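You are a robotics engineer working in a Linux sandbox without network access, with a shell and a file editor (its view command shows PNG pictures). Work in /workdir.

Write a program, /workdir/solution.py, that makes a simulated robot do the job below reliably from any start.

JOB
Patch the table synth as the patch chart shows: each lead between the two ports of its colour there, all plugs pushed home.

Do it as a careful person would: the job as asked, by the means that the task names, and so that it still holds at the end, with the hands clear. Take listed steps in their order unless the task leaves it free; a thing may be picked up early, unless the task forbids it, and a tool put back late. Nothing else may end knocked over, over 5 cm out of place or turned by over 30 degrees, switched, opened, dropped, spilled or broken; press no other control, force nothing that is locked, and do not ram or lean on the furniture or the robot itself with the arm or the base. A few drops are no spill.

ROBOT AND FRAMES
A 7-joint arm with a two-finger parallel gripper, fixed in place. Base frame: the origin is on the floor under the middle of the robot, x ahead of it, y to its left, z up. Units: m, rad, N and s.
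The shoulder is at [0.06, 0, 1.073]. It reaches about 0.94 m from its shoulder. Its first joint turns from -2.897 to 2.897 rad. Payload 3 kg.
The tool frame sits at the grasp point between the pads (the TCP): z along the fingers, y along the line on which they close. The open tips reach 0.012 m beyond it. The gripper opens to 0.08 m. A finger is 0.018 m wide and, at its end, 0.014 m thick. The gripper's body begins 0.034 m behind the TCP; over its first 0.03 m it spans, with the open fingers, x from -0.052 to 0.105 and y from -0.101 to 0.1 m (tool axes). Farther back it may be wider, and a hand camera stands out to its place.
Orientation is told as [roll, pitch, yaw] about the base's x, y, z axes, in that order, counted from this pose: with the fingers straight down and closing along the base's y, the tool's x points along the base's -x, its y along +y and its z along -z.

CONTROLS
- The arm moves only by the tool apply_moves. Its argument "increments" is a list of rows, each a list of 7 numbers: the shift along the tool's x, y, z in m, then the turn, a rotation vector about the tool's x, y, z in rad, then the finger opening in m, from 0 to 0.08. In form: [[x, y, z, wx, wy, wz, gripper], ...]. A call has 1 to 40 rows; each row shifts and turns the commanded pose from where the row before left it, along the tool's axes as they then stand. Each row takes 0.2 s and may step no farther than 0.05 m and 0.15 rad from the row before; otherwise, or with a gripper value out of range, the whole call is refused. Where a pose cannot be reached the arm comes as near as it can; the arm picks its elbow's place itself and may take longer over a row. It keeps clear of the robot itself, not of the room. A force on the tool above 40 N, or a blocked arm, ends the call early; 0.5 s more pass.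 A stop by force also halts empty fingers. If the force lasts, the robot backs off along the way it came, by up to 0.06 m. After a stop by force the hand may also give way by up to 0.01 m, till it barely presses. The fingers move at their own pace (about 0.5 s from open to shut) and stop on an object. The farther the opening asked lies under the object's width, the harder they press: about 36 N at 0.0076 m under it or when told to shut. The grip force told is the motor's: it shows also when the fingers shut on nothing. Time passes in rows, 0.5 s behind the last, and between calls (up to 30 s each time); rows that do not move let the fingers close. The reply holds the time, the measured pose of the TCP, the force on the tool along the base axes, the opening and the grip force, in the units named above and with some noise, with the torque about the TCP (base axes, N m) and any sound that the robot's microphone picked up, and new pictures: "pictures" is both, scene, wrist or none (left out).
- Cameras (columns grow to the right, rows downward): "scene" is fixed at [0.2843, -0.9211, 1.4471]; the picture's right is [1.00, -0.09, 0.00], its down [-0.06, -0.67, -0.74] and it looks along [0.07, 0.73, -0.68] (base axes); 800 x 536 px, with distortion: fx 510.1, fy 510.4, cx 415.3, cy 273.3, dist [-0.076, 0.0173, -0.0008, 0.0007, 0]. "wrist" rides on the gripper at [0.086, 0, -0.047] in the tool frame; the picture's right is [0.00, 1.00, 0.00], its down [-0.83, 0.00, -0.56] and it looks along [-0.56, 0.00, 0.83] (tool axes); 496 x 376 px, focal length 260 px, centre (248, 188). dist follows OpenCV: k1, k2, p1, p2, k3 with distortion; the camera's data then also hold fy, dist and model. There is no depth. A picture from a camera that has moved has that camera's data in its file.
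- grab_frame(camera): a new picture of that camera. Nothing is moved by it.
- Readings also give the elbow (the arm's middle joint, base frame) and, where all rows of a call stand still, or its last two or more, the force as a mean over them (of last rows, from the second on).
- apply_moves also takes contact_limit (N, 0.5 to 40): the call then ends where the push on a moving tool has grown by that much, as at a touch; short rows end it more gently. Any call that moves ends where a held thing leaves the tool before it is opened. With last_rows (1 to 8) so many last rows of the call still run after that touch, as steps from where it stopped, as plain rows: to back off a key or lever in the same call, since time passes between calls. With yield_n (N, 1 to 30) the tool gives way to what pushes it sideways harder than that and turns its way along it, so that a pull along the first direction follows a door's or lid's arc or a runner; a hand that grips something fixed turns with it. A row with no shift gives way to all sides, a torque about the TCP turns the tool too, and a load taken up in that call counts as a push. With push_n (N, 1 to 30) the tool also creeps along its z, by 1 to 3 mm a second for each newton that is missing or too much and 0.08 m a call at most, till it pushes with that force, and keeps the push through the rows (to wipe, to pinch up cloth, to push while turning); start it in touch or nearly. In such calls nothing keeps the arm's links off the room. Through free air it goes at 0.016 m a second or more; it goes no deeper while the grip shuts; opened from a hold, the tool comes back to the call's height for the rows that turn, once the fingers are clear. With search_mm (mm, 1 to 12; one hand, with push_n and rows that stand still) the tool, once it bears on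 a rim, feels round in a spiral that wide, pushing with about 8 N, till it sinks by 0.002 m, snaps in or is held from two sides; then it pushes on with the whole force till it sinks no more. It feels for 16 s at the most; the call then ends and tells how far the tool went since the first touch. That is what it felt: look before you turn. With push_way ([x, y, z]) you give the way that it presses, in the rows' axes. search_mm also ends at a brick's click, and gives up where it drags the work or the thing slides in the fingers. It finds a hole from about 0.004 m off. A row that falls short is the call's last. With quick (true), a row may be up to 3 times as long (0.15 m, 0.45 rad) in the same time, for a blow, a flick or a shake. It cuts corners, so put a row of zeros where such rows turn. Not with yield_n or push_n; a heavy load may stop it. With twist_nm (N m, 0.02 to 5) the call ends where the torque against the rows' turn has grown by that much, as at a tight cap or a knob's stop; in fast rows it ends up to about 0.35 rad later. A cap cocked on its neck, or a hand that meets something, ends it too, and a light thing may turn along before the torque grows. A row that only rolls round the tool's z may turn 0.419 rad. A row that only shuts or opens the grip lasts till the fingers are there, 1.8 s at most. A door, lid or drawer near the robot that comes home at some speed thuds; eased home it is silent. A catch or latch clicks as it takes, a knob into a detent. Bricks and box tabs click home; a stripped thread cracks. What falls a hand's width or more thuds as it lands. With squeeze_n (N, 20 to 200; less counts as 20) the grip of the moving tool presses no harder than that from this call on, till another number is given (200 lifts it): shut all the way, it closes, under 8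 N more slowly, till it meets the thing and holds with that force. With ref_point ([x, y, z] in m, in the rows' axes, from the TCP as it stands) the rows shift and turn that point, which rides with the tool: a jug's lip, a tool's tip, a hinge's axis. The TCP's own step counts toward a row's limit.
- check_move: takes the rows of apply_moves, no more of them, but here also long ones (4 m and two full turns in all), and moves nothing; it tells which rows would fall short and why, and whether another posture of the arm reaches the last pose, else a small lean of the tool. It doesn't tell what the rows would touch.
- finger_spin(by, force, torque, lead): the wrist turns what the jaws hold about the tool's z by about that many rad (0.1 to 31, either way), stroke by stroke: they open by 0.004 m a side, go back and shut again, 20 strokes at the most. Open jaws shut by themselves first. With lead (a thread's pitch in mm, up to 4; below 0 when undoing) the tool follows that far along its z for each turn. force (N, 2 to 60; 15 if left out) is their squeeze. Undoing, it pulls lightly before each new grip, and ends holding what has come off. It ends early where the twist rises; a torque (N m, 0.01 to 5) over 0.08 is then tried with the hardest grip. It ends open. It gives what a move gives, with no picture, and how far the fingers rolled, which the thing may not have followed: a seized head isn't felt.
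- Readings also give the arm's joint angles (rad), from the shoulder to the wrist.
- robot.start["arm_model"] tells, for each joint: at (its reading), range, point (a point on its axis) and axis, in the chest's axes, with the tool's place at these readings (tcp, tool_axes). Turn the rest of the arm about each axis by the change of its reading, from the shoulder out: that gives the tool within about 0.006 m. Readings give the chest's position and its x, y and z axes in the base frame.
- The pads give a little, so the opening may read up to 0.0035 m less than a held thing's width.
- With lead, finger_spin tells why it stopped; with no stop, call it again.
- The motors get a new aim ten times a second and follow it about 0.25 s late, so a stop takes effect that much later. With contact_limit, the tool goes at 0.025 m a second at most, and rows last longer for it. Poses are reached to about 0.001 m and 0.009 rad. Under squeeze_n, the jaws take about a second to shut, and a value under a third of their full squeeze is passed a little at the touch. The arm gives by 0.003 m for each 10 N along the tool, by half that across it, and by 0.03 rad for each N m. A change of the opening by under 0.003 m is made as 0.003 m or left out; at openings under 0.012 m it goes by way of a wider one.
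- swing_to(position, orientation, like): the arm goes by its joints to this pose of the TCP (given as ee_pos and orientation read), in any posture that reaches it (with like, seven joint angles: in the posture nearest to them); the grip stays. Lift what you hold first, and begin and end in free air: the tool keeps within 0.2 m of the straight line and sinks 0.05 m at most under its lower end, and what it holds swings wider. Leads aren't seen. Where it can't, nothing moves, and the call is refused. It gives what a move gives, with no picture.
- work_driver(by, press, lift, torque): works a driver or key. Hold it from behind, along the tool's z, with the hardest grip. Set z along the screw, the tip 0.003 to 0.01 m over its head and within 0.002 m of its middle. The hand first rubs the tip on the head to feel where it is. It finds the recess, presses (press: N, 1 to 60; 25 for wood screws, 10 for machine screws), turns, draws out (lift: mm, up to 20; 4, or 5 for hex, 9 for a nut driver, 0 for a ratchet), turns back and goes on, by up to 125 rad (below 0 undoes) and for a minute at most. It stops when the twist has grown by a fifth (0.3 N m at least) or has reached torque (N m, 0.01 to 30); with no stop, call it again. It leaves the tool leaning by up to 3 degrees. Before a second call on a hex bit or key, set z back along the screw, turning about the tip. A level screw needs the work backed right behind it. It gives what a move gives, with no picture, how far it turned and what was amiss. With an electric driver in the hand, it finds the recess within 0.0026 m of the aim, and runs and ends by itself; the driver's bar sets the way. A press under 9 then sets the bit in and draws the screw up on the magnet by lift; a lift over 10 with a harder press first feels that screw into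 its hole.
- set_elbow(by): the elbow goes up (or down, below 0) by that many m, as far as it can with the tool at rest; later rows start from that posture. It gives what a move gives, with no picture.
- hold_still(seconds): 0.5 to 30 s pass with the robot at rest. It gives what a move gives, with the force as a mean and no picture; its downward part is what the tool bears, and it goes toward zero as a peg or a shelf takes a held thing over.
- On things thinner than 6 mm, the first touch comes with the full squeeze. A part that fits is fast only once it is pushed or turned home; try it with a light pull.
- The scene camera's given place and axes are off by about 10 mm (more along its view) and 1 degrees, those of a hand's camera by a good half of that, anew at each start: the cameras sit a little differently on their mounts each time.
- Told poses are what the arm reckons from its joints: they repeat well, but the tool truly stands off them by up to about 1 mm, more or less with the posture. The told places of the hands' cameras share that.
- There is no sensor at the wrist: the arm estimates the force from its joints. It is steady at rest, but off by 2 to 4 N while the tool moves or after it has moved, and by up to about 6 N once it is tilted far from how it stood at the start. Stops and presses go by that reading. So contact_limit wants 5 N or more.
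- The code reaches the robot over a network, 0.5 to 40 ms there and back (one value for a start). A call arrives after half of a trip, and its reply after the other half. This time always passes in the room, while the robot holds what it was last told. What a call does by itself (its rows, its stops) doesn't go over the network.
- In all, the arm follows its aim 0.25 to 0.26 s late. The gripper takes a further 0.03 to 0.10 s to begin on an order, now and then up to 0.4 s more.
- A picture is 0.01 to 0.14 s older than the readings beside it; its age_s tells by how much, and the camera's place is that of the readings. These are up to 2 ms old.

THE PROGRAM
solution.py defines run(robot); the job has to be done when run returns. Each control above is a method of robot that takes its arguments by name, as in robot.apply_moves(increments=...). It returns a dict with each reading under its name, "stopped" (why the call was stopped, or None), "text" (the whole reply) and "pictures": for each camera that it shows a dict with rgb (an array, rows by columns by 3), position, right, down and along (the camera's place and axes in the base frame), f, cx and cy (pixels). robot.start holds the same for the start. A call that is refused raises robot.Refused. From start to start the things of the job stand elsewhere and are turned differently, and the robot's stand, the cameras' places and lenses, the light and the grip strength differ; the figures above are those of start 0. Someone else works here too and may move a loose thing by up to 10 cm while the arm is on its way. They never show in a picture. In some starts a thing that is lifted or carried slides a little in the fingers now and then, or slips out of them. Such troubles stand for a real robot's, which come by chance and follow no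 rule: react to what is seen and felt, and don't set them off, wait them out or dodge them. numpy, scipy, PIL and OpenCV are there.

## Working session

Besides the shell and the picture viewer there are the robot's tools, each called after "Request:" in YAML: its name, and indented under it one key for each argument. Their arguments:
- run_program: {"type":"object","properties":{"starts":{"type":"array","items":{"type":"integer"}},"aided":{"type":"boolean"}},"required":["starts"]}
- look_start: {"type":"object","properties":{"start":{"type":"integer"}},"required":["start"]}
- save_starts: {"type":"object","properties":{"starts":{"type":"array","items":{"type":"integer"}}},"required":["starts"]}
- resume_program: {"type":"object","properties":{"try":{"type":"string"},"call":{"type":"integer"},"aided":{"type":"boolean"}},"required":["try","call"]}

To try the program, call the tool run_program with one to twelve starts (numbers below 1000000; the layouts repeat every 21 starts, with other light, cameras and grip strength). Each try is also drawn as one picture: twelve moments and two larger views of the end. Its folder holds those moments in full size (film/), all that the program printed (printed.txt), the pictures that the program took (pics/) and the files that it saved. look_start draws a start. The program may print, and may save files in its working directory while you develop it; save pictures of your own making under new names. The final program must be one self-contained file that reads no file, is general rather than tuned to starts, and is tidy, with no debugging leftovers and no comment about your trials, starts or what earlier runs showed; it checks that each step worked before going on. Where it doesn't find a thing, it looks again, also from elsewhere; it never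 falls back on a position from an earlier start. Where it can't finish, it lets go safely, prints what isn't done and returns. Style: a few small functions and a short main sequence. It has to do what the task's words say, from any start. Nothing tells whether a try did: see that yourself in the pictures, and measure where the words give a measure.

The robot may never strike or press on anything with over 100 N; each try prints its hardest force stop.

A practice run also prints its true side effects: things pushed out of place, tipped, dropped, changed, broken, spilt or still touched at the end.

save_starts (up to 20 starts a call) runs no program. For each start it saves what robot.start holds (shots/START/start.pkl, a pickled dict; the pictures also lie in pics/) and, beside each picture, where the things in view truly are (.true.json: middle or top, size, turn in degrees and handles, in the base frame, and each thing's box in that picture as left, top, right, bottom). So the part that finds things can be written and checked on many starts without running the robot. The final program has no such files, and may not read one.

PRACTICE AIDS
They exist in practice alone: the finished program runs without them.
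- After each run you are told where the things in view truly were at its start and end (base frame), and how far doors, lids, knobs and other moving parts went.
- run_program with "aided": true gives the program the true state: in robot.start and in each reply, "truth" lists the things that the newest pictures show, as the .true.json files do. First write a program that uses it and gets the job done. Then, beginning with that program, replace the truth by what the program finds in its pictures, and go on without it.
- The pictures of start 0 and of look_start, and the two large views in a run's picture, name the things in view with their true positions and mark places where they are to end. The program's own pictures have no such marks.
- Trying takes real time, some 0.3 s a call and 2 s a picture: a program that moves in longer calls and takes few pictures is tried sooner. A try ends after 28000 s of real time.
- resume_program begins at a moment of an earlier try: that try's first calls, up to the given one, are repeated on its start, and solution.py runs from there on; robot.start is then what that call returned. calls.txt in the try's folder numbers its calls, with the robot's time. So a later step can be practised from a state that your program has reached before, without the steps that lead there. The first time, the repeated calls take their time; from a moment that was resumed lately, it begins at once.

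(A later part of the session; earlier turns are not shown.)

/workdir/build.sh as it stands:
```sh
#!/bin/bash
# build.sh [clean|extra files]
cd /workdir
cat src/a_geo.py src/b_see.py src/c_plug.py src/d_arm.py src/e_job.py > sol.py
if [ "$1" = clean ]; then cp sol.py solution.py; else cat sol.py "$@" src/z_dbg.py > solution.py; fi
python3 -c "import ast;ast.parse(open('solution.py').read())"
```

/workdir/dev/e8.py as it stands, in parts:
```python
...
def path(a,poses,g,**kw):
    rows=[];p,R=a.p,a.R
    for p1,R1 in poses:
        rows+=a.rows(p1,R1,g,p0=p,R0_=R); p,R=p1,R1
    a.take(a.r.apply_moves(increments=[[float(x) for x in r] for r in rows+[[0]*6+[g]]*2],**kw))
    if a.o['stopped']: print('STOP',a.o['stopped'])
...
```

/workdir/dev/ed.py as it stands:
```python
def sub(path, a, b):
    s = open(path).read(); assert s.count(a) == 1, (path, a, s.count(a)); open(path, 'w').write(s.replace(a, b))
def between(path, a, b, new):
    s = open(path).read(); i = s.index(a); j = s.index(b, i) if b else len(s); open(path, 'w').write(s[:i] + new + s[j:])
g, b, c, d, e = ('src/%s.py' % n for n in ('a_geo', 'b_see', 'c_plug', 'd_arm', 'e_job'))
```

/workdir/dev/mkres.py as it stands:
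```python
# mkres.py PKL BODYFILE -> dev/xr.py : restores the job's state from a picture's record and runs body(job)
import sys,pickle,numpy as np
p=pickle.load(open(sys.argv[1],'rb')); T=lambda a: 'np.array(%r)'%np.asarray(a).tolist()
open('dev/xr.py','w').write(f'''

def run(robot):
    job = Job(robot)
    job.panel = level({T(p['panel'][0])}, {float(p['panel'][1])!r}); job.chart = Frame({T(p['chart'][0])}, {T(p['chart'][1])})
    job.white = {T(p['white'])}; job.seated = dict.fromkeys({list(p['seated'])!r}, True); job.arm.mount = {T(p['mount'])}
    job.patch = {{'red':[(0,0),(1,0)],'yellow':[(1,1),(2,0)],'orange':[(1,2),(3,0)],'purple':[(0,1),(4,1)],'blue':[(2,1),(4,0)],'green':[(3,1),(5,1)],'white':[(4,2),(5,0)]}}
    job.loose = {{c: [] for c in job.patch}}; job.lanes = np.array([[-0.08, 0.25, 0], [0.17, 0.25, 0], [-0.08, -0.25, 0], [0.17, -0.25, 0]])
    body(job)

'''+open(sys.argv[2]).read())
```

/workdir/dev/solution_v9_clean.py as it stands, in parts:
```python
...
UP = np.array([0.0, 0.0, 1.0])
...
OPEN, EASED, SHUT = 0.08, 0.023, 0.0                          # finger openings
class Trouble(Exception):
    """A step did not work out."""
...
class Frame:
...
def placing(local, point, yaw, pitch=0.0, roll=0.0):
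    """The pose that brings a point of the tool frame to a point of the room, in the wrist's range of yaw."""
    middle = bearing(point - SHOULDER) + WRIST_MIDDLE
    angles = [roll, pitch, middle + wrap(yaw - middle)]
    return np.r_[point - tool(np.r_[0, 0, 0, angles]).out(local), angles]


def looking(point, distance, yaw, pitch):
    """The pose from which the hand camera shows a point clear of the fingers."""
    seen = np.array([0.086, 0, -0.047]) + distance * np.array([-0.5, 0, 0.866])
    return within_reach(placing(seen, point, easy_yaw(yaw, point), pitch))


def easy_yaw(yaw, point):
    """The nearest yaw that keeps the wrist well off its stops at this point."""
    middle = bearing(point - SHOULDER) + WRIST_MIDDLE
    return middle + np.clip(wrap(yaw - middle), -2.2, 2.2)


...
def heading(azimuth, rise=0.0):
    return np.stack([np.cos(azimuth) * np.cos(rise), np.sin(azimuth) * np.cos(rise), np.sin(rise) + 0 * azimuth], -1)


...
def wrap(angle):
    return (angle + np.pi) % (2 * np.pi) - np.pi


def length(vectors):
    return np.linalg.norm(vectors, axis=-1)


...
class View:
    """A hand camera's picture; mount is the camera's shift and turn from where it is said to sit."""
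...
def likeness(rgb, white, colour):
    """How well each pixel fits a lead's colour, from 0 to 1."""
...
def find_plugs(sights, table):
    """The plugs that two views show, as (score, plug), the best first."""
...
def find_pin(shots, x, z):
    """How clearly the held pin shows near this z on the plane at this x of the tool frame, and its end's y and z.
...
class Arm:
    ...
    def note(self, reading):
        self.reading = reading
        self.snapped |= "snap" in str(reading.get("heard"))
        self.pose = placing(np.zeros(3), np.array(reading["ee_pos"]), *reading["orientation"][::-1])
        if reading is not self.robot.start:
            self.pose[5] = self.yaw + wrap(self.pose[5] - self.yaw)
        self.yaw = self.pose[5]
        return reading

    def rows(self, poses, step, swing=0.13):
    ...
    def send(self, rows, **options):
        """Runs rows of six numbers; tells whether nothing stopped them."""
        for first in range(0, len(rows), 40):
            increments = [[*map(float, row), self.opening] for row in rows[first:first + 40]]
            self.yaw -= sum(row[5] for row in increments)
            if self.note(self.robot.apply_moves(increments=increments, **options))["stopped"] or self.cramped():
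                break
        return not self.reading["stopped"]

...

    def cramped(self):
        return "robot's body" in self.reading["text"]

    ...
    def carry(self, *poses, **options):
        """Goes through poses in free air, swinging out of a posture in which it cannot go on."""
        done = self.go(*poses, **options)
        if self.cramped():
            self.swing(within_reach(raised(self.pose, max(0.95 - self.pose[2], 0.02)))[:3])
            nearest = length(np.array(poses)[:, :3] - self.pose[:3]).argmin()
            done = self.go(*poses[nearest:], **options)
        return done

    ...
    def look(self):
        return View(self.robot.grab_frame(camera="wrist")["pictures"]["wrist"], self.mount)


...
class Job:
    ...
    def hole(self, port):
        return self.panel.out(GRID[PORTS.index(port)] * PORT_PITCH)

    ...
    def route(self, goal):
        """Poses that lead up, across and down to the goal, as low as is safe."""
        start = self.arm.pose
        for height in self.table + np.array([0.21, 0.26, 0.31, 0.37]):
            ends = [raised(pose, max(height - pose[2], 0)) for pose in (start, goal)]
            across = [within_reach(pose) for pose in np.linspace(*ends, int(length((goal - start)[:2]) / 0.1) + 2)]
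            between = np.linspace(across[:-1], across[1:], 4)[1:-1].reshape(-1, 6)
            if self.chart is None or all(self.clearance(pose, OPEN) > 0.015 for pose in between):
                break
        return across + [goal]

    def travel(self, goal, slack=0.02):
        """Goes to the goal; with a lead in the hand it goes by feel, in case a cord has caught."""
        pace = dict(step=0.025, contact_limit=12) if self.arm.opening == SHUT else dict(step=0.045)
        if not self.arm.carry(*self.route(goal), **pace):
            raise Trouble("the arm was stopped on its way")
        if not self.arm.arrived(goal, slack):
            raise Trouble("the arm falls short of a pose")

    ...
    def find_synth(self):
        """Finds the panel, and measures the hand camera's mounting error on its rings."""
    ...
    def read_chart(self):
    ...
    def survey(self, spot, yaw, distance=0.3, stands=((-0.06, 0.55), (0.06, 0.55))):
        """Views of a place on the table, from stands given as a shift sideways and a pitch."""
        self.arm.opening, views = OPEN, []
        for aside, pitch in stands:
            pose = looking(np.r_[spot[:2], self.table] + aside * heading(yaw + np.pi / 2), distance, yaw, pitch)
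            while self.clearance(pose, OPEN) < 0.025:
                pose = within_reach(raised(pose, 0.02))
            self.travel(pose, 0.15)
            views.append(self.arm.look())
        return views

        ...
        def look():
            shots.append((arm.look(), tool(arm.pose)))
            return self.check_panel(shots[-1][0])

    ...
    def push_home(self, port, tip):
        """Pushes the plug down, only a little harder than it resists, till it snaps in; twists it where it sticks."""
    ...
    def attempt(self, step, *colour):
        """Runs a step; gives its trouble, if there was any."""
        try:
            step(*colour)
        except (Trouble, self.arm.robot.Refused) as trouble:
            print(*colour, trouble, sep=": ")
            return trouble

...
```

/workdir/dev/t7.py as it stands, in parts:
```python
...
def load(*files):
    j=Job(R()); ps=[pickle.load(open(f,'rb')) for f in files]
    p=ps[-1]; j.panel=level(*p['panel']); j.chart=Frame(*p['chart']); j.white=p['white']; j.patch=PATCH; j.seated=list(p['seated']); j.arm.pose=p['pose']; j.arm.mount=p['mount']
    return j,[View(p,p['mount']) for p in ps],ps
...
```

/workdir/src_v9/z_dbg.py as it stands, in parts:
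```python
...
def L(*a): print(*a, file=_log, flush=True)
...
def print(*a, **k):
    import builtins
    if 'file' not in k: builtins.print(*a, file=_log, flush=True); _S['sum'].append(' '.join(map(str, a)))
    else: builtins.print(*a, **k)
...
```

View /workdir/v/b.png

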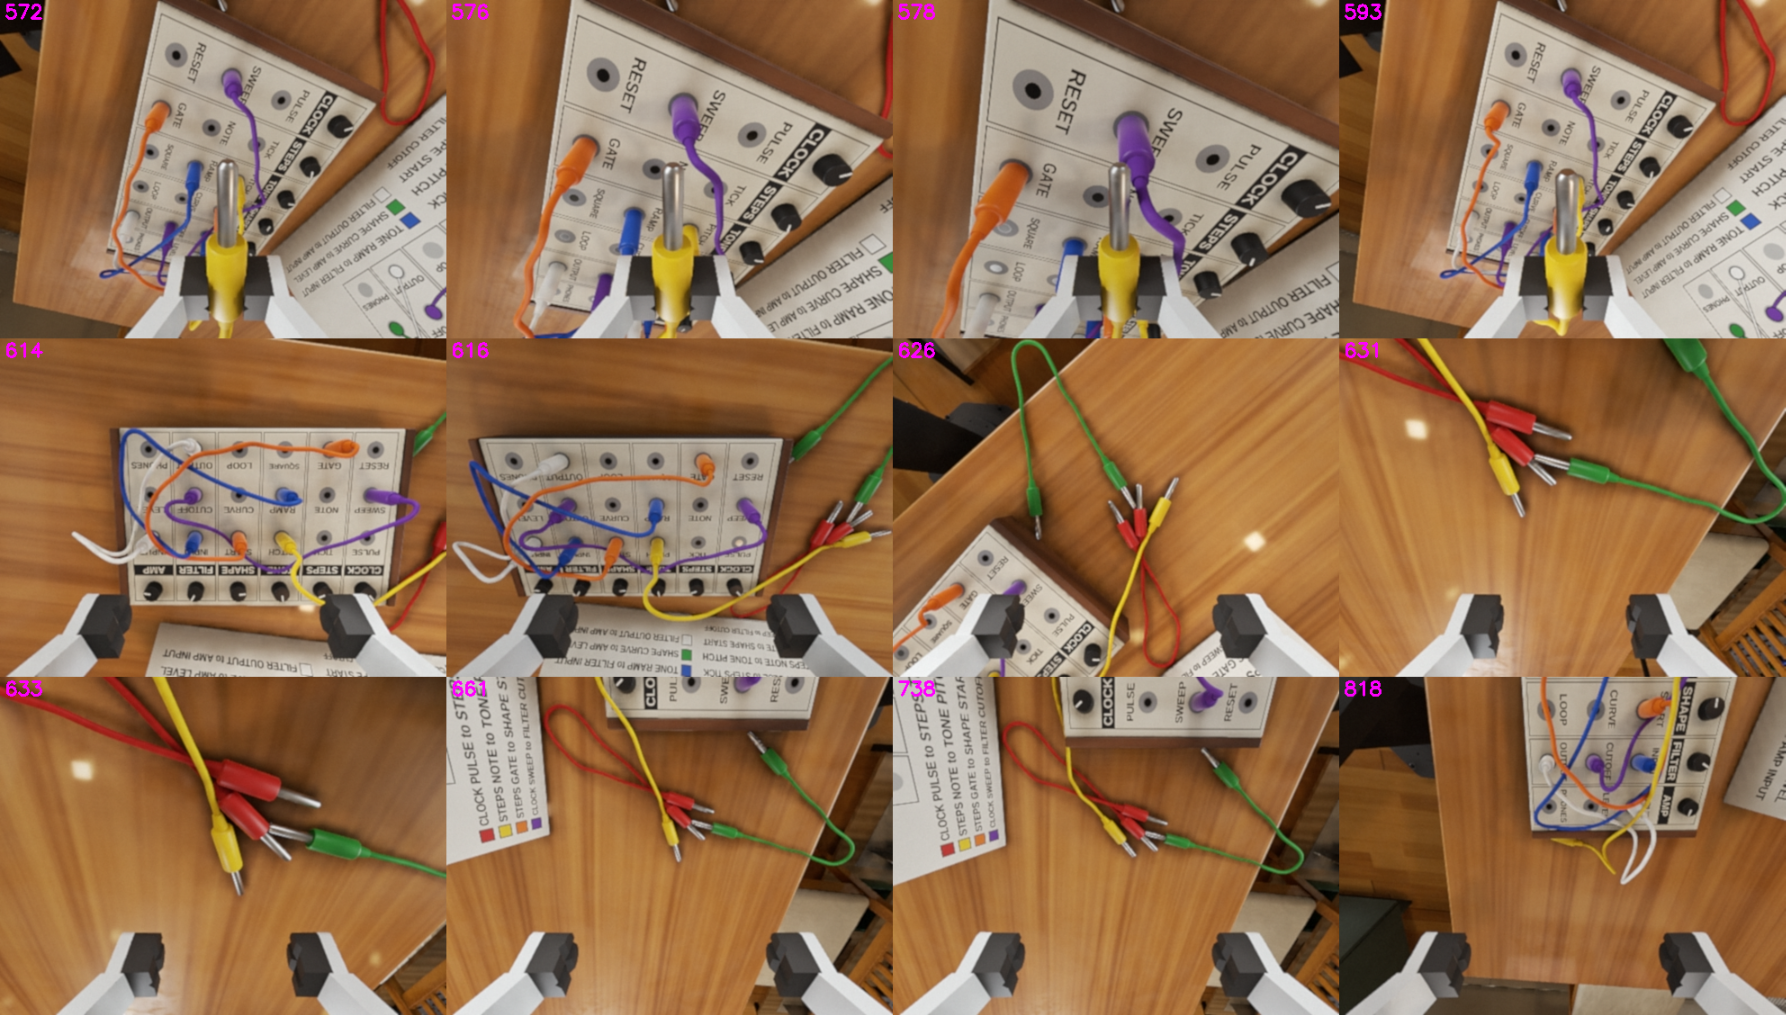

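View /workdir/v/a.png

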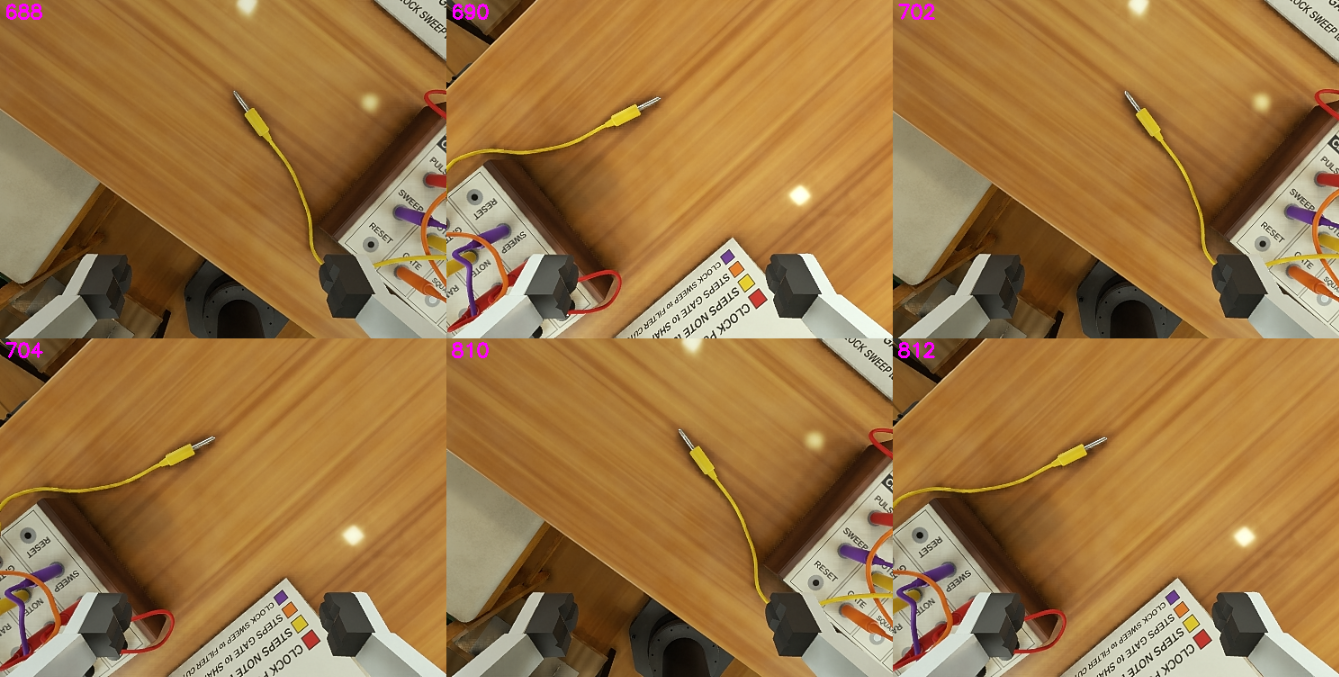

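```bash
cd /workdir && cat runs/037_start425/pics/578_wrist.json; echo; cat > dev/t42.py <<'EOF'
import sys,json; sys.path.insert(0,'dev')
from t7 import *
def pic(d,n):
    j=json.load(open(f'runs/{d}/pics/{n}_wrist.json')); j['rgb']=cv2.imread(f'runs/{d}/pics/{n}_wrist.png')[...,::-1].copy(); return View(j,np.zeros(6))
def hand(v):
    A=np.array([[0,1,0],[-0.829,0,-0.559],[-0.559,0,0.829]]).T
    ax=v.camera.axes@A.T; return Frame(v.camera.origin-ax@[0.086,0,-0.047],ax)
if __name__=='__main__':
    V=[pic('037_start425',n) for n in (572,576,578)]; H=[hand(v) for v in V]; print([h.origin for h in H])
    z=H[2].origin[2]-0.016-0.774; print('tip z',z, find_pin(list(zip(V,H)),-0.0059,z+0.0016))
    V=[pic('037_start429',n) for n in (688,690)]
    print(find_plugs([(v,likeness(v.rgb,np.array([190,180,160]),'yellow')) for v in V],0.729))
EOF
python3 dev/t42.py; python3 - <<'EOF'
import glob,re,numpy as np
rows=[]
for f in sorted(glob.glob('/workdir/runs/03[256]*/log.txt')):
    e=None
    for l in open(f):
        n=[float(x) for x in re.findall(r'-?\d+\.\d*',l)]
        if l.startswith('> measure_tip'): e=n[:3]; c=l[l.index('call'):].split()[1]
        elif l.startswith('< find_pin'): cl=n[0]
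        elif l.startswith('< measure_tip'): rows.append((cl,n[0]-e[0],n[2]-e[2],f[14:26],c))
a=np.array([r[:3] for r in rows]); print(len(a)); print(np.percentile(a,[0,1,5,50,95,99,100],axis=0).round(4))
for r in rows:
    if r[0]<0.5 or abs(r[2])>0.006 or abs(r[1])>0.007: print(np.round(r[:3],4),*r[3:])
EOF
```

```text
{"position": [0.1715, 0.4645, 0.8819], "right": [0.2756, 0.9613, 0.0036], "down": [0.7966, -0.2305, 0.5588], "along": [0.538, -0.1511, -0.8293], "f": 260.2, "cx": 248.0, "cy": 188.0, "age_s": 0.1}
[array([0.253, 0.44 , 0.934]), array([0.254, 0.441, 0.864]), array([0.254, 0.441, 0.835])]
tip z 0.0448779507 (np.float64(1.0307657334390858), np.float64(-0.00037500000000000033), np.float64(0.06500000000000004))
[(np.float64(0.8242388226018136), array([0.541, 0.431, 0.745, 1.269, 0.043])), (0.4548504423919652, array([0.463, 0.287, 0.736, 3.821, 0.   ])), (0.42958773604421663, array([0.528, 0.376, 0.736, 4.559, 0.   ])), (0.41949948738954845, array([0.51 , 0.335, 0.736, 7.175, 0.   ]))]
419
[[ 8.8500e-02 -4.0000e-03 -8.5000e-03]
 [ 3.5160e-01 -2.5000e-03 -4.2000e-03]
 [ 5.8110e-01 -1.4000e-03 -8.0000e-04]
 [ 9.4320e-01  3.0000e-04  2.7000e-03]
 [ 1.1964e+00  3.3000e-03  6.1000e-03]
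 [ 1.2598e+00  6.4000e-03  8.0000e-03]
 [ 1.4177e+00  1.3200e-02  1.2600e-02]]
[0.625  0.0132 0.0007] 032_start47/ 600
[ 0.3615 -0.0021 -0.0008] 032_start47/ 647
[ 4.625e-01 -2.000e-04  6.600e-03] 032_start49/ 239
[0.1027 0.     0.    ] 032_start49/ 406
[1.1377e+00 4.0000e-04 7.4000e-03] 032_start52/ 219
[ 0.4111 -0.0032 -0.0041] 032_start52/ 519
[ 1.1893e+00 -6.0000e-04  1.2600e-02] 032_start56/ 471
[ 0.434  -0.0011  0.0007] 032_start56/ 507
[7.648e-01 5.000e-04 8.100e-03] 032_start56/ 594
[ 0.0885  0.     -0.0025] 032_start63/ 592
[1.085e+00 4.000e-04 7.700e-03] 032_start79/ 558
[0.9847 0.0022 0.0086] 035_start47/ 853
[4.198e-01 1.000e-04 1.500e-03] 035_start65/ 180
[1.1659 0.0087 0.0026] 035_start65/ 223
[ 1.13    0.0029 -0.0068] 035_start69/ 599
[ 1.1085e+00 -8.0000e-04  7.8000e-03] 035_start69/ 828
[0.4792 0.0009 0.0027] 035_start74/ 88
[ 0.8367 -0.0019 -0.0085] 035_start74/ 346
[ 5.78e-01 -2.00e-04  6.70e-03] 035_start79/ 788
[ 8.294e-01 -4.000e-04  6.100e-03] 036_start210 276
[0.6705 0.0012 0.0061] 036_start213 234
[9.646e-01 4.000e-04 6.100e-03] 036_start213 512
[7.672e-01 7.000e-04 6.400e-03] 036_start213 559
[1.1616 0.0019 0.0072] 036_start213 660
[ 8.464e-01 -4.000e-04  6.500e-03] 036_start216 175
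[1.0208 0.0014 0.0065] 036_start217 228
[0.2565 0.     0.0017] 036_start217 359
[0.6648 0.0016 0.007 ] 036_start217 498
[0.8174 0.0013 0.0064] 036_start222 233
[1.4177e+00 8.0000e-04 8.9000e-03] 036_start223 552
[1.1879e+00 5.0000e-04 1.1100e-02] 036_start224 520
[1.476e-01 0.000e+00 1.000e-04] 036_start224 564
[ 0.3894 -0.0018  0.0017] 036_start224 657
[7.184e-01 6.000e-04 6.700e-03] 036_start225 282
[8.642e-01 2.000e-04 7.800e-03] 036_start225 369
[1.1231 0.0076 0.0053] 036_start228 281
[ 0.3494 -0.0006  0.0015] 036_start228 644
[ 7.082e-01 -2.000e-04  6.700e-03] 036_start230 558
```

```bash
cd /workdir && cat > dev/xr.py <<'EOF'


def run(robot):
    job = Job(robot); arm = job.arm
    job.find_synth(); job.read_chart()
    note = arm.note
    def n2(r):
        o = note(r); L('    at', arm.pose, r['joint angles'], r['clock']); return o
    arm.note = n2
    fake = np.array([0.541, 0.431, 0.736, 1.269, 0])
    job.loose = {c: [] for c in job.patch}; job.lanes = np.zeros((0, 3))
    job.loose['yellow'] = [fake]
    job.loose_plugs = lambda c, v: [(0.9, fake)]
    job.clutter = lambda v: (lambda p, o: 0)
    job.find_leads = lambda c: None
    def take(pose, *a): raise Trouble('would take')
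    job.take = take
    job.travel(placing(np.zeros(3), job.hole((1, 1)) + 0.255 * UP, 1.4))
    arm.reading['joint angles'] = [0, 0, 1, 2, 0, 1, 0]
    for _ in range(2):
        job.attempt(job.patch_plug, 'yellow'); job.attempt(job.recover, 'yellow')
EOF
./build.sh dev/xr.py
```

```text
(no output)
```

Request:
run_program:
  starts: [429]
  aided: true

```text
start 429: the program ran to its end; ended at 106 s after 55 calls; force stops 0; side effects: none; picture: runs/038_start429/film.png
truly, at the start (base frame, m): red lead middle [0.589, 0.48, 0.733]; red plug middle [0.569, 0.359, 0.737], turned 15.0 degrees; red plug middle [0.605, 0.358, 0.737], turned 13.0 degrees; yellow lead middle [0.385, -0.255, 0.733]; yellow plug middle [0.409, -0.134, 0.737], turned -1.0 degrees; yellow plug middle [0.443, -0.146, 0.737], turned -8.0 degrees; orange lead middle [0.422, 0.48, 0.733]; orange plug middle [0.418, 0.358, 0.737], turned 176.0 degrees; orange plug middle [0.454, 0.362, 0.737], turned 152.0 degrees; purple lead middle [0.635, -0.222, 0.733]; purple plug middle [0.616, -0.101, 0.737], turned 173.0 degrees; purple plug middle [0.652, -0.101, 0.737], turned 50.0 degrees; blue lead middle [0.666, 0.503, 0.733]; blue plug middle [0.659, 0.38, 0.737], turned 22.0 degrees; blue plug middle [0.695, 0.383, 0.737], turned 172.0 degrees; green lead middle [0.53, 0.526, 0.733]
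truly, at the end (base frame, m): red lead middle [0.589, 0.48, 0.733]; red plug middle [0.569, 0.359, 0.737], turned 15.0 degrees; red plug middle [0.605, 0.358, 0.737], turned 13.0 degrees; yellow lead middle [0.385, -0.255, 0.733]; yellow plug middle [0.409, -0.134, 0.737], turned -1.0 degrees; yellow plug middle [0.443, -0.146, 0.737], turned -8.0 degrees; orange lead middle [0.422, 0.48, 0.733]; orange plug middle [0.418, 0.358, 0.737], turned 176.0 degrees; orange plug middle [0.454, 0.362, 0.737], turned 152.0 degrees; purple lead middle [0.635, -0.222, 0.733]; purple plug middle [0.616, -0.101, 0.737], turned 173.0 degrees; purple plug middle [0.652, -0.101, 0.737], turned 50.0 degrees; blue lead middle [0.666, 0.503, 0.733]; blue plug middle [0.659, 0.38, 0.737], turned 22.0 degrees; blue plug middle [0.695, 0.383, 0.737], turned 172.0 degrees; green lead middle [0.53, 0.526, 0.733]
```

```bash
cd /workdir && awk '/> patch_plug/{f=1} f' runs/038_start429/log.txt | cut -c1-230 | head -70
```

```text
> patch_plug [yellow] call 14 t 27.3 q [0, 0, 1, 2, 0, 1, 0]
    at [0.5794 0.2111 1.1531 0.     0.005  1.161 ] [0.356, -0.002, 0.031, 1.859, -0.003, 1.29, -0.773] 29.0
  reach 16 swing_to [0.351, -0.442, 0.03, 2.183, 0.01, 1.401, -0.785] ]
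    at [ 0.4489  0.158   1.2027 -0.002   0.004   1.161 ] [0.351, -0.442, 0.03, 2.183, 0.01, 1.401, -0.785] 30.4
> pick [yellow] call 16 t 30.4 q [0.351, -0.442, 0.03, 2.183, 0.01, 1.401, -0.785]
> locate [yellow] call 16 t 30.4 q [0.351, -0.442, 0.03, 2.183, 0.01, 1.401, -0.785]
    at [ 0.4379  0.4144  0.9443 -0.005   0.548   3.7932] [0.595, 0.147, 0.119, 2.421, -0.981, 0.049, -2.119] 37.0
  pic 007_locate
    at [0.5488 0.3863 0.9443 0.002  0.548  3.6352] [0.496, 0.281, 0.098, 2.239, -0.771, 0.106, -2.306] 38.9
  pic 008_locate
> best_grasp [<generator object plug_grasps at 0x7f0cb1b1b570>, [V, V], 0.1300] call 20 t 38.9 q [0.496, 0.281, 0.098, 2.239, -0.771, 0.106, -2.306]
< best_grasp [[0.5398 0.4272 0.7449 0.     0.35   3.9106], 0.0320, [0.541 0.431 0.736 1.269 0.   ], [[-0.003   0.      0.0083], [ 0.9394 -0.      0.3429]]] cpu 0.1
< locate [[0.5398 0.4272 0.7449 0.     0.35   3.9106], 0.0320, [0.541 0.431 0.736 1.269 0.   ], [[-0.003   0.      0.0083], [ 0.9394 -0.      0.3429]]] cpu 0.1
    at [0.5749 0.3913 0.8752 0.     0.352  3.9112] [0.192, 0.52, 0.421, 2.08, -0.485, 0.262, -2.934] 41.3
  pic 009_pick
    at [0.5392 0.4268 0.8248 0.     0.352  3.9132] [0.393, 0.606, 0.274, 2.065, -0.599, 0.168, -2.744] 42.5
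  pic 010_pick
> best_grasp [<generator object plug_grasps at 0x7f0cb1b1b570>, [V, V], 0.0870] call 25 t 42.5 q [0.393, 0.606, 0.274, 2.065, -0.599, 0.168, -2.744]
< best_grasp [[0.5398 0.4272 0.7449 0.     0.35   3.9106], 0.0320, [0.541 0.431 0.736 1.269 0.   ], [[-0.003   0.      0.0083], [ 0.9394 -0.      0.3429]]] cpu 0.1
! pick: would take
! patch_plug: would take
yellow would take
> recover [yellow] call 26 t 42.5 q [0.393, 0.606, 0.274, 2.065, -0.599, 0.168, -2.744]
> put_down [yellow] call 26 t 42.5 q [0.393, 0.606, 0.274, 2.065, -0.599, 0.168, -2.744]
    at [0.5394 0.4265 0.8248 0.     0.352  3.9112] [0.391, 0.606, 0.276, 2.065, -0.599, 0.168, -2.744] 44.3
> come_free [] call 27 t 44.3 q [0.391, 0.606, 0.276, 2.065, -0.599, 0.168, -2.744]
    at [0.5398 0.4272 1.0242 0.003  0.01   3.9092] [0.225, 0.372, 0.569, 1.759, -0.229, 1.066, -3.037] 52.8
    at [0.5398 0.4273 1.0288 0.002  0.002  3.9102] [0.225, 0.372, 0.571, 1.745, -0.225, 1.087, -3.039] 53.8
> track_synth [] call 29 t 53.8 q [0.225, 0.372, 0.571, 1.745, -0.225, 1.087, -3.039]
    at [ 0.5552  0.1246  1.0106 -0.003   0.403  -0.082 ] [0.126, 0.182, 0.086, 1.951, 0.098, 1.4, 0.258] 62.3
  pic 011_track_synth
> check_ports [] call 31 t 62.3 q [0.126, 0.182, 0.086, 1.951, 0.098, 1.4, 0.258]
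    at [ 0.5716  0.0826  0.9488  0.      0.45   -0.081 ] [0.082, 0.312, 0.051, 1.934, 0.079, 1.339, 0.178] 65.3
  pic 012_check_ports
    at [ 0.5216  0.1659  0.9504 -0.002   0.201  -0.079 ] [0.194, 0.091, 0.129, 2.258, 0.077, 0.981, 0.353] 67.1
  pic 013_check_ports
> patch_plug [yellow] call 35 t 67.1 q [0.194, 0.091, 0.129, 2.258, 0.077, 0.981, 0.353]
> pick [yellow] call 35 t 67.1 q [0.194, 0.091, 0.129, 2.258, 0.077, 0.981, 0.353]
> locate [yellow] call 35 t 67.1 q [0.194, 0.091, 0.129, 2.258, 0.077, 0.981, 0.353]
    at [0.4384 0.4147 0.9446 0.002  0.555  3.7962] [0.309, 0.164, 0.401, 2.396, -1.134, 0.091, -2.0] 75.1
  pic 014_locate
    at [0.5482 0.3856 0.9436 0.     0.548  3.6352] [0.206, 0.307, 0.384, 2.211, -0.984, 0.166, -2.155] 77.0
  pic 015_locate
> best_grasp [<generator object plug_grasps at 0x7f0cb1b1b570>, [V, V], 0.1300] call 39 t 77.0 q [0.206, 0.307, 0.384, 2.211, -0.984, 0.166, -2.155]
< best_grasp [[0.5398 0.4272 0.7449 0.     0.35   3.9106], 0.0320, [0.541 0.431 0.736 1.269 0.   ], [[-0.003   0.      0.0083], [ 0.9394 -0.      0.3429]]] cpu 0.1
< locate [[0.5398 0.4272 0.7449 0.     0.35   3.9106], 0.0320, [0.541 0.431 0.736 1.269 0.   ], [[-0.003   0.      0.0083], [ 0.9394 -0.      0.3429]]] cpu 0.1
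    at [ 0.575   0.3918  0.8743 -0.002   0.349   3.9152] [0.028, 0.576, 0.583, 2.054, -0.705, 0.319, -2.789] 79.5
  pic 016_pick
    at [ 0.5397  0.4276  0.825  -0.004   0.351   3.9042] [0.232, 0.648, 0.431, 2.03, -0.84, 0.236, -2.573] 80.8
  pic 017_pick
> best_grasp [<generator object plug_grasps at 0x7f0cb1b1b570>, [V, V], 0.0870] call 44 t 80.8 q [0.232, 0.648, 0.431, 2.03, -0.84, 0.236, -2.573]
< best_grasp [[0.5398 0.4272 0.7449 0.     0.35   3.9106], 0.0320, [0.541 0.431 0.736 1.269 0.   ], [[-0.003   0.      0.0083], [ 0.9394 -0.      0.3429]]] cpu 0.1
! pick: would take
! patch_plug: would take
yellow would take
> recover [yellow] call 45 t 80.8 q [0.232, 0.648, 0.431, 2.03, -0.84, 0.236, -2.573]
> put_down [yellow] call 45 t 80.8 q [0.232, 0.648, 0.431, 2.03, -0.84, 0.236, -2.573]
    at [ 0.5397  0.4275  0.8249 -0.004   0.351   3.9042] [0.232, 0.648, 0.431, 2.03, -0.84, 0.236, -2.573] 82.7
> come_free [] call 46 t 82.7 q [0.232, 0.648, 0.431, 2.03, -0.84, 0.236, -2.573]
    at [0.5393 0.4281 1.0247 0.005  0.005  3.9092] [0.024, 0.442, 0.815, 1.749, -0.363, 1.101, -2.953] 91.2
    at [ 0.5395  0.4284  1.03    0.003  -0.002   3.9102] [0.026, 0.442, 0.817, 1.733, -0.358, 1.124, -2.957] 92.3
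> track_synth [] call 48 t 92.3 q [0.026, 0.442, 0.817, 1.733, -0.358, 1.124, -2.957]
    at [ 0.5551  0.1235  1.0099  0.002   0.398  -0.085 ] [-0.063, 0.183, 0.279, 1.96, 0.07, 1.386, 0.281] 100.8
  pic 018_track_synth
> check_ports [] call 50 t 100.8 q [-0.063, 0.183, 0.279, 1.96, 0.07, 1.386, 0.281]
    at [ 0.5715  0.0819  0.9492 -0.001   0.45   -0.077 ] [-0.093, 0.318, 0.237, 1.936, 0.023, 1.337, 0.215] 104.0
  pic 019_check_ports
    at [ 0.5221  0.1671  0.9496 -0.001   0.201  -0.079 ] [0.009, 0.098, 0.318, 2.257, 0.058, 0.979, 0.37] 105.8
  pic 020_check_ports
  pic 021_end
```

```bash
cd /workdir && sed -i "s/job.loose\['yellow'\] = \[fake\]/job.loose['yellow'] = [np.array([0.549, 0.442, 0.729, 1.555, 0])]/" dev/xr.py && ./build.sh dev/xr.py
```

```text
(no output)
```

Request:
run_program:
  starts: [429]
  aided: true

```text
start 429: the program ran to its end; ended at 102 s after 41 calls; force stops 0; side effects: none; picture: runs/039_start429/film.png
truly, at the start (base frame, m): red lead middle [0.589, 0.48, 0.733]; red plug middle [0.569, 0.359, 0.737], turned 15.0 degrees; red plug middle [0.605, 0.358, 0.737], turned 13.0 degrees; yellow lead middle [0.385, -0.255, 0.733]; yellow plug middle [0.409, -0.134, 0.737], turned -1.0 degrees; yellow plug middle [0.443, -0.146, 0.737], turned -8.0 degrees; orange lead middle [0.422, 0.48, 0.733]; orange plug middle [0.418, 0.358, 0.737], turned 176.0 degrees; orange plug middle [0.454, 0.362, 0.737], turned 152.0 degrees; purple lead middle [0.635, -0.222, 0.733]; purple plug middle [0.616, -0.101, 0.737], turned 173.0 degrees; purple plug middle [0.652, -0.101, 0.737], turned 50.0 degrees; blue lead middle [0.666, 0.503, 0.733]; blue plug middle [0.659, 0.38, 0.737], turned 22.0 degrees; blue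 plug middle [0.695, 0.383, 0.737], turned 172.0 degrees; green lead middle [0.53, 0.526, 0.733]
truly, at the end (base frame, m): red lead middle [0.589, 0.48, 0.733]; red plug middle [0.569, 0.359, 0.737], turned 15.0 degrees; red plug middle [0.605, 0.358, 0.737], turned 13.0 degrees; yellow lead middle [0.385, -0.255, 0.733]; yellow plug middle [0.409, -0.134, 0.737], turned -1.0 degrees; yellow plug middle [0.443, -0.146, 0.737], turned -8.0 degrees; orange lead middle [0.422, 0.48, 0.733]; orange plug middle [0.418, 0.358, 0.737], turned 176.0 degrees; orange plug middle [0.454, 0.362, 0.737], turned 152.0 degrees; purple lead middle [0.635, -0.222, 0.733]; purple plug middle [0.616, -0.101, 0.737], turned 173.0 degrees; purple plug middle [0.652, -0.101, 0.737], turned 50.0 degrees; blue lead middle [0.666, 0.503, 0.733]; blue plug middle [0.659, 0.38, 0.737], turned 22.0 degrees; blue plug middle [0.695, 0.383, 0.737], turned 172.0 degrees; green lead middle [0.53, 0.526, 0.733]
```

```bash
cd /workdir && awk '/> patch_plug/{f=1} f' runs/039_start429/log.txt | cut -c1-230 | head -40
```

```text
> patch_plug [yellow] call 14 t 27.6 q [0, 0, 1, 2, 0, 1, 0]
    at [0.5794 0.2105 1.1531 0.002  0.     1.17  ] [0.349, -0.005, 0.035, 1.862, 0.002, 1.286, -0.785] 29.3
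  reach 16 swing_to [0.379, -0.442, 0.005, 2.185, 0.003, 1.4, -0.789] ]
    at [ 0.449   0.1576  1.2027  0.002  -0.002   1.17  ] [0.379, -0.442, 0.005, 2.185, 0.003, 1.4, -0.789] 30.9
> pick [yellow] call 16 t 30.9 q [0.379, -0.442, 0.005, 2.185, 0.003, 1.4, -0.789]
> locate [yellow] call 16 t 30.9 q [0.379, -0.442, 0.005, 2.185, 0.003, 1.4, -0.789]
    at [0.4433 0.4092 0.9439 0.002  0.547  3.7842] [0.611, 0.145, 0.093, 2.423, -0.969, 0.052, -2.129] 37.4
  pic 007_locate
    at [ 0.6512  0.4019  0.9445  0.002   0.55   -0.744 ] [0.588, 0.792, -0.182, 1.234, 0.646, 1.4, 0.984] 45.8
  pic 008_locate
> best_grasp [<generator object plug_grasps at 0x7f27232cf570>, [V, V], 0.1300] call 20 t 45.8 q [0.588, 0.792, -0.182, 1.234, 0.646, 1.4, 0.984]
< best_grasp [[0.5398 0.4272 0.7449 0.     0.35   3.9106], 0.0320, [0.541 0.431 0.736 1.269 0.   ], [[-0.003   0.      0.0083], [ 0.9394 -0.      0.3429]]] cpu 0.1
< locate [[0.5398 0.4272 0.7449 0.     0.35   3.9106], 0.0320, [0.541 0.431 0.736 1.269 0.   ], [[-0.003   0.      0.0083], [ 0.9394 -0.      0.3429]]] cpu 0.1
  reach 22 apply_moves [0.571, 1.232, -0.112, 0.393, 0.29, 1.995, 0.389] out of reach, approached as far as the arm can: row 9 (row 9: the arm is stretched; short by 0.002 m and 0.07 rad)
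    at [ 0.634   0.3989  0.9422 -0.002   0.509   6.4572] [0.571, 1.232, -0.112, 0.393, 0.29, 1.995, 0.389] 48.4
    at [0.6286 0.3976 0.9111 0.     0.509  6.4562] [0.593, 1.061, -0.094, 0.78, 0.257, 1.78, 0.347] 49.5
! pick: the arm falls short of a pose
! patch_plug: the arm falls short of a pose
yellow the arm falls short of a pose
> recover [yellow] call 23 t 49.5 q [0.593, 1.061, -0.094, 0.78, 0.257, 1.78, 0.347]
> put_down [yellow] call 23 t 49.5 q [0.593, 1.061, -0.094, 0.78, 0.257, 1.78, 0.347]
    at [0.6287 0.3976 0.9112 0.     0.508  6.4562] [0.593, 1.061, -0.094, 0.782, 0.257, 1.78, 0.347] 51.2
> come_free [] call 24 t 51.2 q [0.593, 1.061, -0.094, 0.782, 0.257, 1.78, 0.347]
    at [ 0.6293  0.3981  1.0291 -0.002   0.003   6.4542] [0.754, 0.497, -0.182, 1.485, 0.093, 1.171, 0.387] 56.7
> track_synth [] call 25 t 56.7 q [0.754, 0.497, -0.182, 1.485, 0.093, 1.171, 0.387]
  reach 26 apply_moves [1.658, 1.449, -1.815, 1.901, 1.513, 1.686, 2.075] out of reach, approached as far as the arm can: row 23 (row 23: joint 7 at its end (1 is at the shoulder); short by 0.005 m and 0.122 rad)
    at [ 0.6014  0.2937  1.0216 -0.002   0.157   3.9532] [1.658, 1.449, -1.815, 1.901, 1.513, 1.686, 2.075] 62.4
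  reach 27 apply_moves [1.656, 1.447, -1.815, 1.899, 1.513, 1.686, 2.075] out of reach, approached as far as the arm can: row 1 (row 1: joint 7 at its end (1 is at the shoulder); short by 0.005 m and 0.122 rad)
    at [ 0.6016  0.2932  1.0213 -0.002   0.157   3.9512] [1.656, 1.447, -1.815, 1.899, 1.513, 1.686, 2.075] 63.1
! track_synth: the arm falls short of a pose
! recover: the arm falls short of a pose
yellow the arm falls short of a pose
> patch_plug [yellow] call 27 t 63.1 q [1.656, 1.447, -1.815, 1.899, 1.513, 1.686, 2.075]
  reach 28 apply_moves [1.656, 1.447, -1.815, 1.901, 1.513, 1.686, 2.075] out of reach, approached as far as the arm can: row 1 (row 1: joint 7 at its end (1 is at the shoulder); short by 0.006 m and 0.122 rad)
    at [ 0.6016  0.2932  1.0213 -0.002   0.157   3.9512] [1.656, 1.447, -1.815, 1.901, 1.513, 1.686, 2.075] 63.8
  reach 29 swing_to [1.037, -0.606, -0.438, 2.297, -0.232, 1.25, -3.241] ]
    at [0.4292 0.2004 1.2029 0.001  0.161  3.9502] [1.037, -0.606, -0.438, 2.297, -0.232, 1.25, -3.241] 71.7
> pick [yellow] call 29 t 71.7 q [1.037, -0.606, -0.438, 2.297, -0.232, 1.25, -3.241]
> locate [yellow] call 29 t 71.7 q [1.037, -0.606, -0.438, 2.297, -0.232, 1.25, -3.241]
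    at [ 0.4423  0.4088  0.944  -0.002   0.543   3.7862] [1.131, 0.143, -0.398, 2.471, -0.637, -0.002, -2.396] 74.6
```

```bash
cd /workdir && python3 - <<'EOF'
import glob,re,pickle,numpy as np
err=[]
for d in sorted(glob.glob('runs/03[256]*')):
    pic=None
    for l in open(d+'/log.txt'):
        if l.startswith('  pic'): pic=l.split()[1]; continue
        if l.startswith('> enter') or (l.startswith('> ') and pic):
            q=eval(l[l.index(' q ')+3:])
            yaw=pickle.load(open(f'{d}/{pic}.pkl','rb'))['pose'][5] if pic else float(re.findall(r'-?\d+\.\d*',l)[3])
            err.append(q[0]+q[2]-q[4]*np.cos(q[5])-q[6]-yaw)
        pic=None
err=np.array(err); print(len(err), np.percentile(err,[0,0.1,1,50,99,99.9,100]).round(2), np.sort(abs(err))[-8:].round(2))
EOF
python3 - <<'EOF'
import sys; sys.path.insert(0,'dev')
from ed import *
between(d,"        self.pose = placing(np.zeros(3), np.array(reading","        return reading\n",'''        joints, (roll, pitch, yaw) = reading["joint angles"], reading["orientation"]
        wound = joints[0] + joints[2] - joints[4] * np.cos(joints[5]) - joints[6]       # roughly the yaw, unwrapped
        self.pose = np.r_[reading["ee_pos"], roll, pitch, wound + wrap(yaw - wound)]
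''')
sub(d,"            self.yaw -= sum(row[5] for row in increments)\n","")
sub(d,'["stopped"] or self.cramped():','["stopped"] or self.fell_short():')
sub(d,'''    def cramped(self):
        return "robot's body" in self.reading["text"]''','''    def fell_short(self):
        return "out of reach" in self.reading["text"]''')
sub(d,"        if self.cramped():","        if self.fell_short():")
sub(d,"length(np.array(poses)[:, :3] - self.pose[:3]).argmin()","length((poses - self.pose) * [1, 1, 1, 0.1, 0.1, 0.1]).argmin()")
sub(e,"""        start = self.arm.pose
        for height in""","""        start = self.arm.pose
        count = int(max(length((goal - start)[:2]) / 0.1, abs(goal - start)[5] / 0.6)) + 2
        for height in""")
sub(e,"np.linspace(*ends, int(length((goal - start)[:2]) / 0.1) + 2)","np.linspace(*ends, count)")
sub(e,"""            pose = looking(np.r_[spot[:2], self.table] + aside * heading(yaw + np.pi / 2), distance, yaw, pitch)
""","""            target = np.r_[spot[:2], self.table] + aside * heading(yaw + np.pi / 2)
            pose = looking(target, distance, easy_yaw(yaw, spot), pitch)
""")
EOF
cp dev/xr.py dev/x429.py
cat > dev/body.txt <<'EOF'
def body(job):
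    arm = job.arm; arm.opening = SHUT; L(arm.reading['text'])
    note = arm.note
    def n2(r):
        o = note(r)
        if r['stopped']: L(r['text'])
        return o
    arm.note = n2
    arm.look()
    job.push_home((1, 1), np.array([0.0093, -0.0003, 0.045])); arm.look()
EOF
python3 dev/mkres.py runs/035_start47/013_pick.pkl dev/body.txt; ./build.sh dev/xr.py
```

```text
1692 [-0.69 -0.63 -0.14 -0.    0.17  0.43  1.02] [0.42 0.43 0.44 0.47 0.62 0.67 0.69 1.02]
```

Request:
resume_program:
  try: "037_start425"
  call: 532
  aided: true

```text
start 425: the program ran to its end; ended at 1324 s after 11 calls; force stops 4, the hardest at 77 N; side effects: synth yellow lead a is still touched; synth orange lead is still touched; synth purple lead is still touched; synth blue lead is still touched; picture: runs/040_start425/film.png
truly, at the start (base frame, m): red lead middle [0.052, 0.727, 0.734]; red plug middle [0.111, 0.62, 0.737], turned 162.0 degrees; red plug middle [0.135, 0.639, 0.737], turned -86.0 degrees; yellow lead middle [0.483, 0.042, 0.733]; yellow plug middle [0.386, 0.118, 0.737], turned -145.0 degrees; yellow plug middle [0.413, 0.143, 0.737], turned 92.0 degrees; orange lead middle [-0.035, 0.592, 0.734]; orange plug middle [0.019, 0.481, 0.737], turned 35.0 degrees; orange plug middle [0.048, 0.502, 0.737], turned 36.0 degrees; purple lead middle [0.62, 0.193, 0.734]; purple plug middle [0.54, 0.29, 0.737], turned -145.0 degrees; purple plug middle [0.57, 0.302, 0.737], turned -147.0 degrees; blue lead middle [0.087, 0.734, 0.734]; blue plug middle [0.191, 0.667, 0.737], turned -117.0 degrees; blue plug middle [0.204, 0.7, 0.737], turned -114.0 degrees; green lead middle [-0.025, 0.634, 0.734]
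truly, at the end (base frame, m): red lead middle [0.252, 0.617, 0.735]; yellow lead middle [0.37, 0.399, 0.814]; yellow plug middle [0.249, 0.434, 0.783], turned -107.0 degrees; yellow plug middle [0.323, 0.436, 0.781], turned -30.0 degrees; orange lead middle [0.336, 0.365, 0.83]; orange plug middle [0.361, 0.406, 0.781], turned 164.0 degrees; orange plug middle [0.226, 0.39, 0.781], turned 175.0 degrees; purple lead middle [0.327, 0.418, 0.809]; purple plug middle [0.218, 0.458, 0.781], turned 15.0 degrees; purple plug middle [0.369, 0.339, 0.781], turned -30.0 degrees; blue lead middle [0.369, 0.331, 0.825]; blue plug middle [0.399, 0.377, 0.781], turned 137.0 degrees; blue plug middle [0.294, 0.398, 0.781], turned 166.0 degrees; green lead middle [0.005, 0.462, 0.732]; green plug middle [0.135, 0.459, 0.737], turned -82.0 degrees; white lead middle [0.436, 0.319, 0.808]
```

```bash
cd /workdir; cut -c1-330 runs/040*/log.txt
```

```text
clock: 1307.8
ee_pos: [0.2596, 0.4286, 0.8029]
orientation: [-0.011, -0.145, -0.276]
force: [1.1, 2.1, 1.8]
moment: [-0.5, 0.21, 0.0]
gripper_width: 0.013
grasp_force: 17.9
joint angles: [0.935, 0.34, 0.173, 2.452, -0.559, 0.389, 1.897]
elbow: [0.1569, 0.1549, 1.344]
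joints allow a turn about the tool's z of: [1.047, -5.934]
chest position: [-0.0002, -0.0, 1.0728]
chest axes: [[1.0, 0.0, 0.0], [0.0, 1.0, 0.0], [0.0, 0.0, 1.0]]
stopped in row 8: the force on the tool changed by as much as was asked; the commanded pose now lies on the row's line, as far along as the tool got
  pic 001_
   truth in hand yellow plug [0.0159 0.0003 0.0036] 75
> push_home [[1, 1], [ 0.0093 -0.0003  0.045 ]] call 1 t 1307.8 q [0.935, 0.34, 0.173, 2.452, -0.559, 0.389, 1.897]
   2 {'push_n': 20.8, 'yield_n': 3} [0.2623, 0.4285, 0.7904] [-0.026, -0.124, -0.262] F [6.9, 1.4, 12.3] 0.013  None
   3 {'push_n': 29.0, 'yield_n': 3} [0.2642, 0.4294, 0.7896] [-0.028, -0.119, -0.256] F [1.6, 2.0, 3.8] 0.013  stopped in row 3: the force on the tool passed its limit at 77 N (the readi
clock: 1310.3
ee_pos: [0.2642, 0.4294, 0.7896]
orientation: [-0.028, -0.119, -0.256]
force: [1.6, 2.0, 3.8]
mean force: [6.15, 0.14, 13.87]
moment: [-0.51, 0.26, 0.06]
gripper_width: 0.013
grasp_force: 17.3
joint angles: [0.906, 0.387, 0.188, 2.426, -0.538, 0.384, 1.843]
elbow: [0.168, 0.162, 1.3351]
joints allow a turn about the tool's z of: [1.222, -5.934]
chest position: [-0.0002, -0.0001, 1.0728]
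chest axes: [[1.0, 0.0, 0.0], [0.0, 1.0, 0.0002], [0.0, -0.0002, 1.0]]
stops so far: 1, the hardest at 77 N
stopped in row 3: the force on the tool passed its limit at 77 N (the readings are from after the stop); the commanded pose is now the measured one
> twist [[1, 1], 28] call 3 t 1310.3 q [0.906, 0.387, 0.188, 2.426, -0.538, 0.384, 1.843]
   4 {'push_n': 28.0} [0.2632, 0.4311, 0.7885] [-0.03, -0.122, -0.201] F [1.3, 1.7, 3.0] 0.013  stopped in row 3: the force on the tool passed its limit at 72 N (the readi
clock: 1311.2
ee_pos: [0.2632, 0.4311, 0.7885]
orientation: [-0.03, -0.122, -0.201]
force: [1.3, 1.7, 3.0]
moment: [-0.34, 0.28, -0.14]
gripper_width: 0.013
grasp_force: 17.2
joint angles: [0.906, 0.393, 0.19, 2.424, -0.559, 0.379, 1.808]
elbow: [0.169, 0.163, 1.334]
joints allow a turn about the tool's z of: [1.222, -5.76]
chest position: [-0.0002, -0.0, 1.0728]
chest axes: [[1.0, 0.0, 0.0], [0.0, 1.0, 0.0], [0.0, 0.0, 1.0]]
stops so far: 2, the hardest at 77 N
stopped in row 3: the force on the tool passed its limit at 72 N (the readings are from after the stop); the commanded pose is now the measured one
   5 {'push_n': 22.0, 'yield_n': 3} [0.2632, 0.4317, 0.7889] [-0.03, -0.121, -0.201] F [1.3, 2.1, 3.4] 0.013  stopped in row 2: the force on the tool passed its limit at 66 N (the readi
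clock: 1312.1
ee_pos: [0.2632, 0.4317, 0.7889]
orientation: [-0.03, -0.121, -0.201]
force: [1.3, 2.1, 3.4]
mean force: [0.69, 0.25, 6.73]
moment: [-0.37, 0.26, -0.03]
gripper_width: 0.013
grasp_force: 17.9
joint angles: [0.902, 0.393, 0.194, 2.421, -0.553, 0.382, 1.803]
elbow: [0.1689, 0.1641, 1.3338]
joints allow a turn about the tool's z of: [1.222, -5.76]
chest position: [-0.0002, -0.0001, 1.0728]
chest axes: [[1.0, 0.0, 0.0001], [0.0, 1.0, 0.0001], [-0.0001, -0.0001, 1.0]]
stops so far: 3, the hardest at 77 N
stopped in row 2: the force on the tool passed its limit at 66 N (the readings are from after the stop); the commanded pose is now the measured one
> twist [[1, 1], 28] call 5 t 1312.1 q [0.902, 0.393, 0.194, 2.421, -0.553, 0.382, 1.803]
   6 {'push_n': 28.0} [0.2641, 0.4325, 0.787] [-0.009, -0.115, -0.206] F [-4.6, -6.0, 26.9] 0.0126  None
   7 {'push_n': 29.0, 'yield_n': 3} [0.2641, 0.4324, 0.7868] [0.0, -0.113, -0.204] F [-2.4, 1.6, 28.4] 0.013  None
> twist [[1, 1], 28] call 7 t 1318.3 q [0.923, 0.396, 0.164, 2.433, -0.552, 0.332, 1.803]
   8 {'push_n': 28.0} [0.2632, 0.4272, 0.7877] [-0.003, -0.092, -0.389] F [2.1, 0.8, 1.1] 0.013  stopped in row 20: the force on the tool passed its limit at 41 N (the read
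clock: 1322.8
ee_pos: [0.2632, 0.4272, 0.7877]
orientation: [-0.003, -0.092, -0.389]
force: [2.1, 0.8, 1.1]
moment: [-0.14, 0.06, 0.15]
gripper_width: 0.013
grasp_force: 17.6
joint angles: [0.942, 0.384, 0.15, 2.443, -0.454, 0.344, 1.901]
elbow: [0.164, 0.164, 1.3351]
joints allow a turn about the tool's z of: [1.222, -6.109]
chest position: [0.0002, -0.0004, 1.0728]
chest axes: [[1.0, 0.0, -0.0001], [0.0, 1.0, 0.0004], [0.0001, -0.0004, 1.0]]
stops so far: 4, the hardest at 77 N
stopped in row 20: the force on the tool passed its limit at 41 N (the readings are from after the stop); the commanded pose is now the measured one
  pic 002_
   truth in hand yellow plug [0.0155 0.0002 0.0029] 82
  pic 003_end
   truth in hand yellow plug [0.0155 0.0002 0.0029] 82
```

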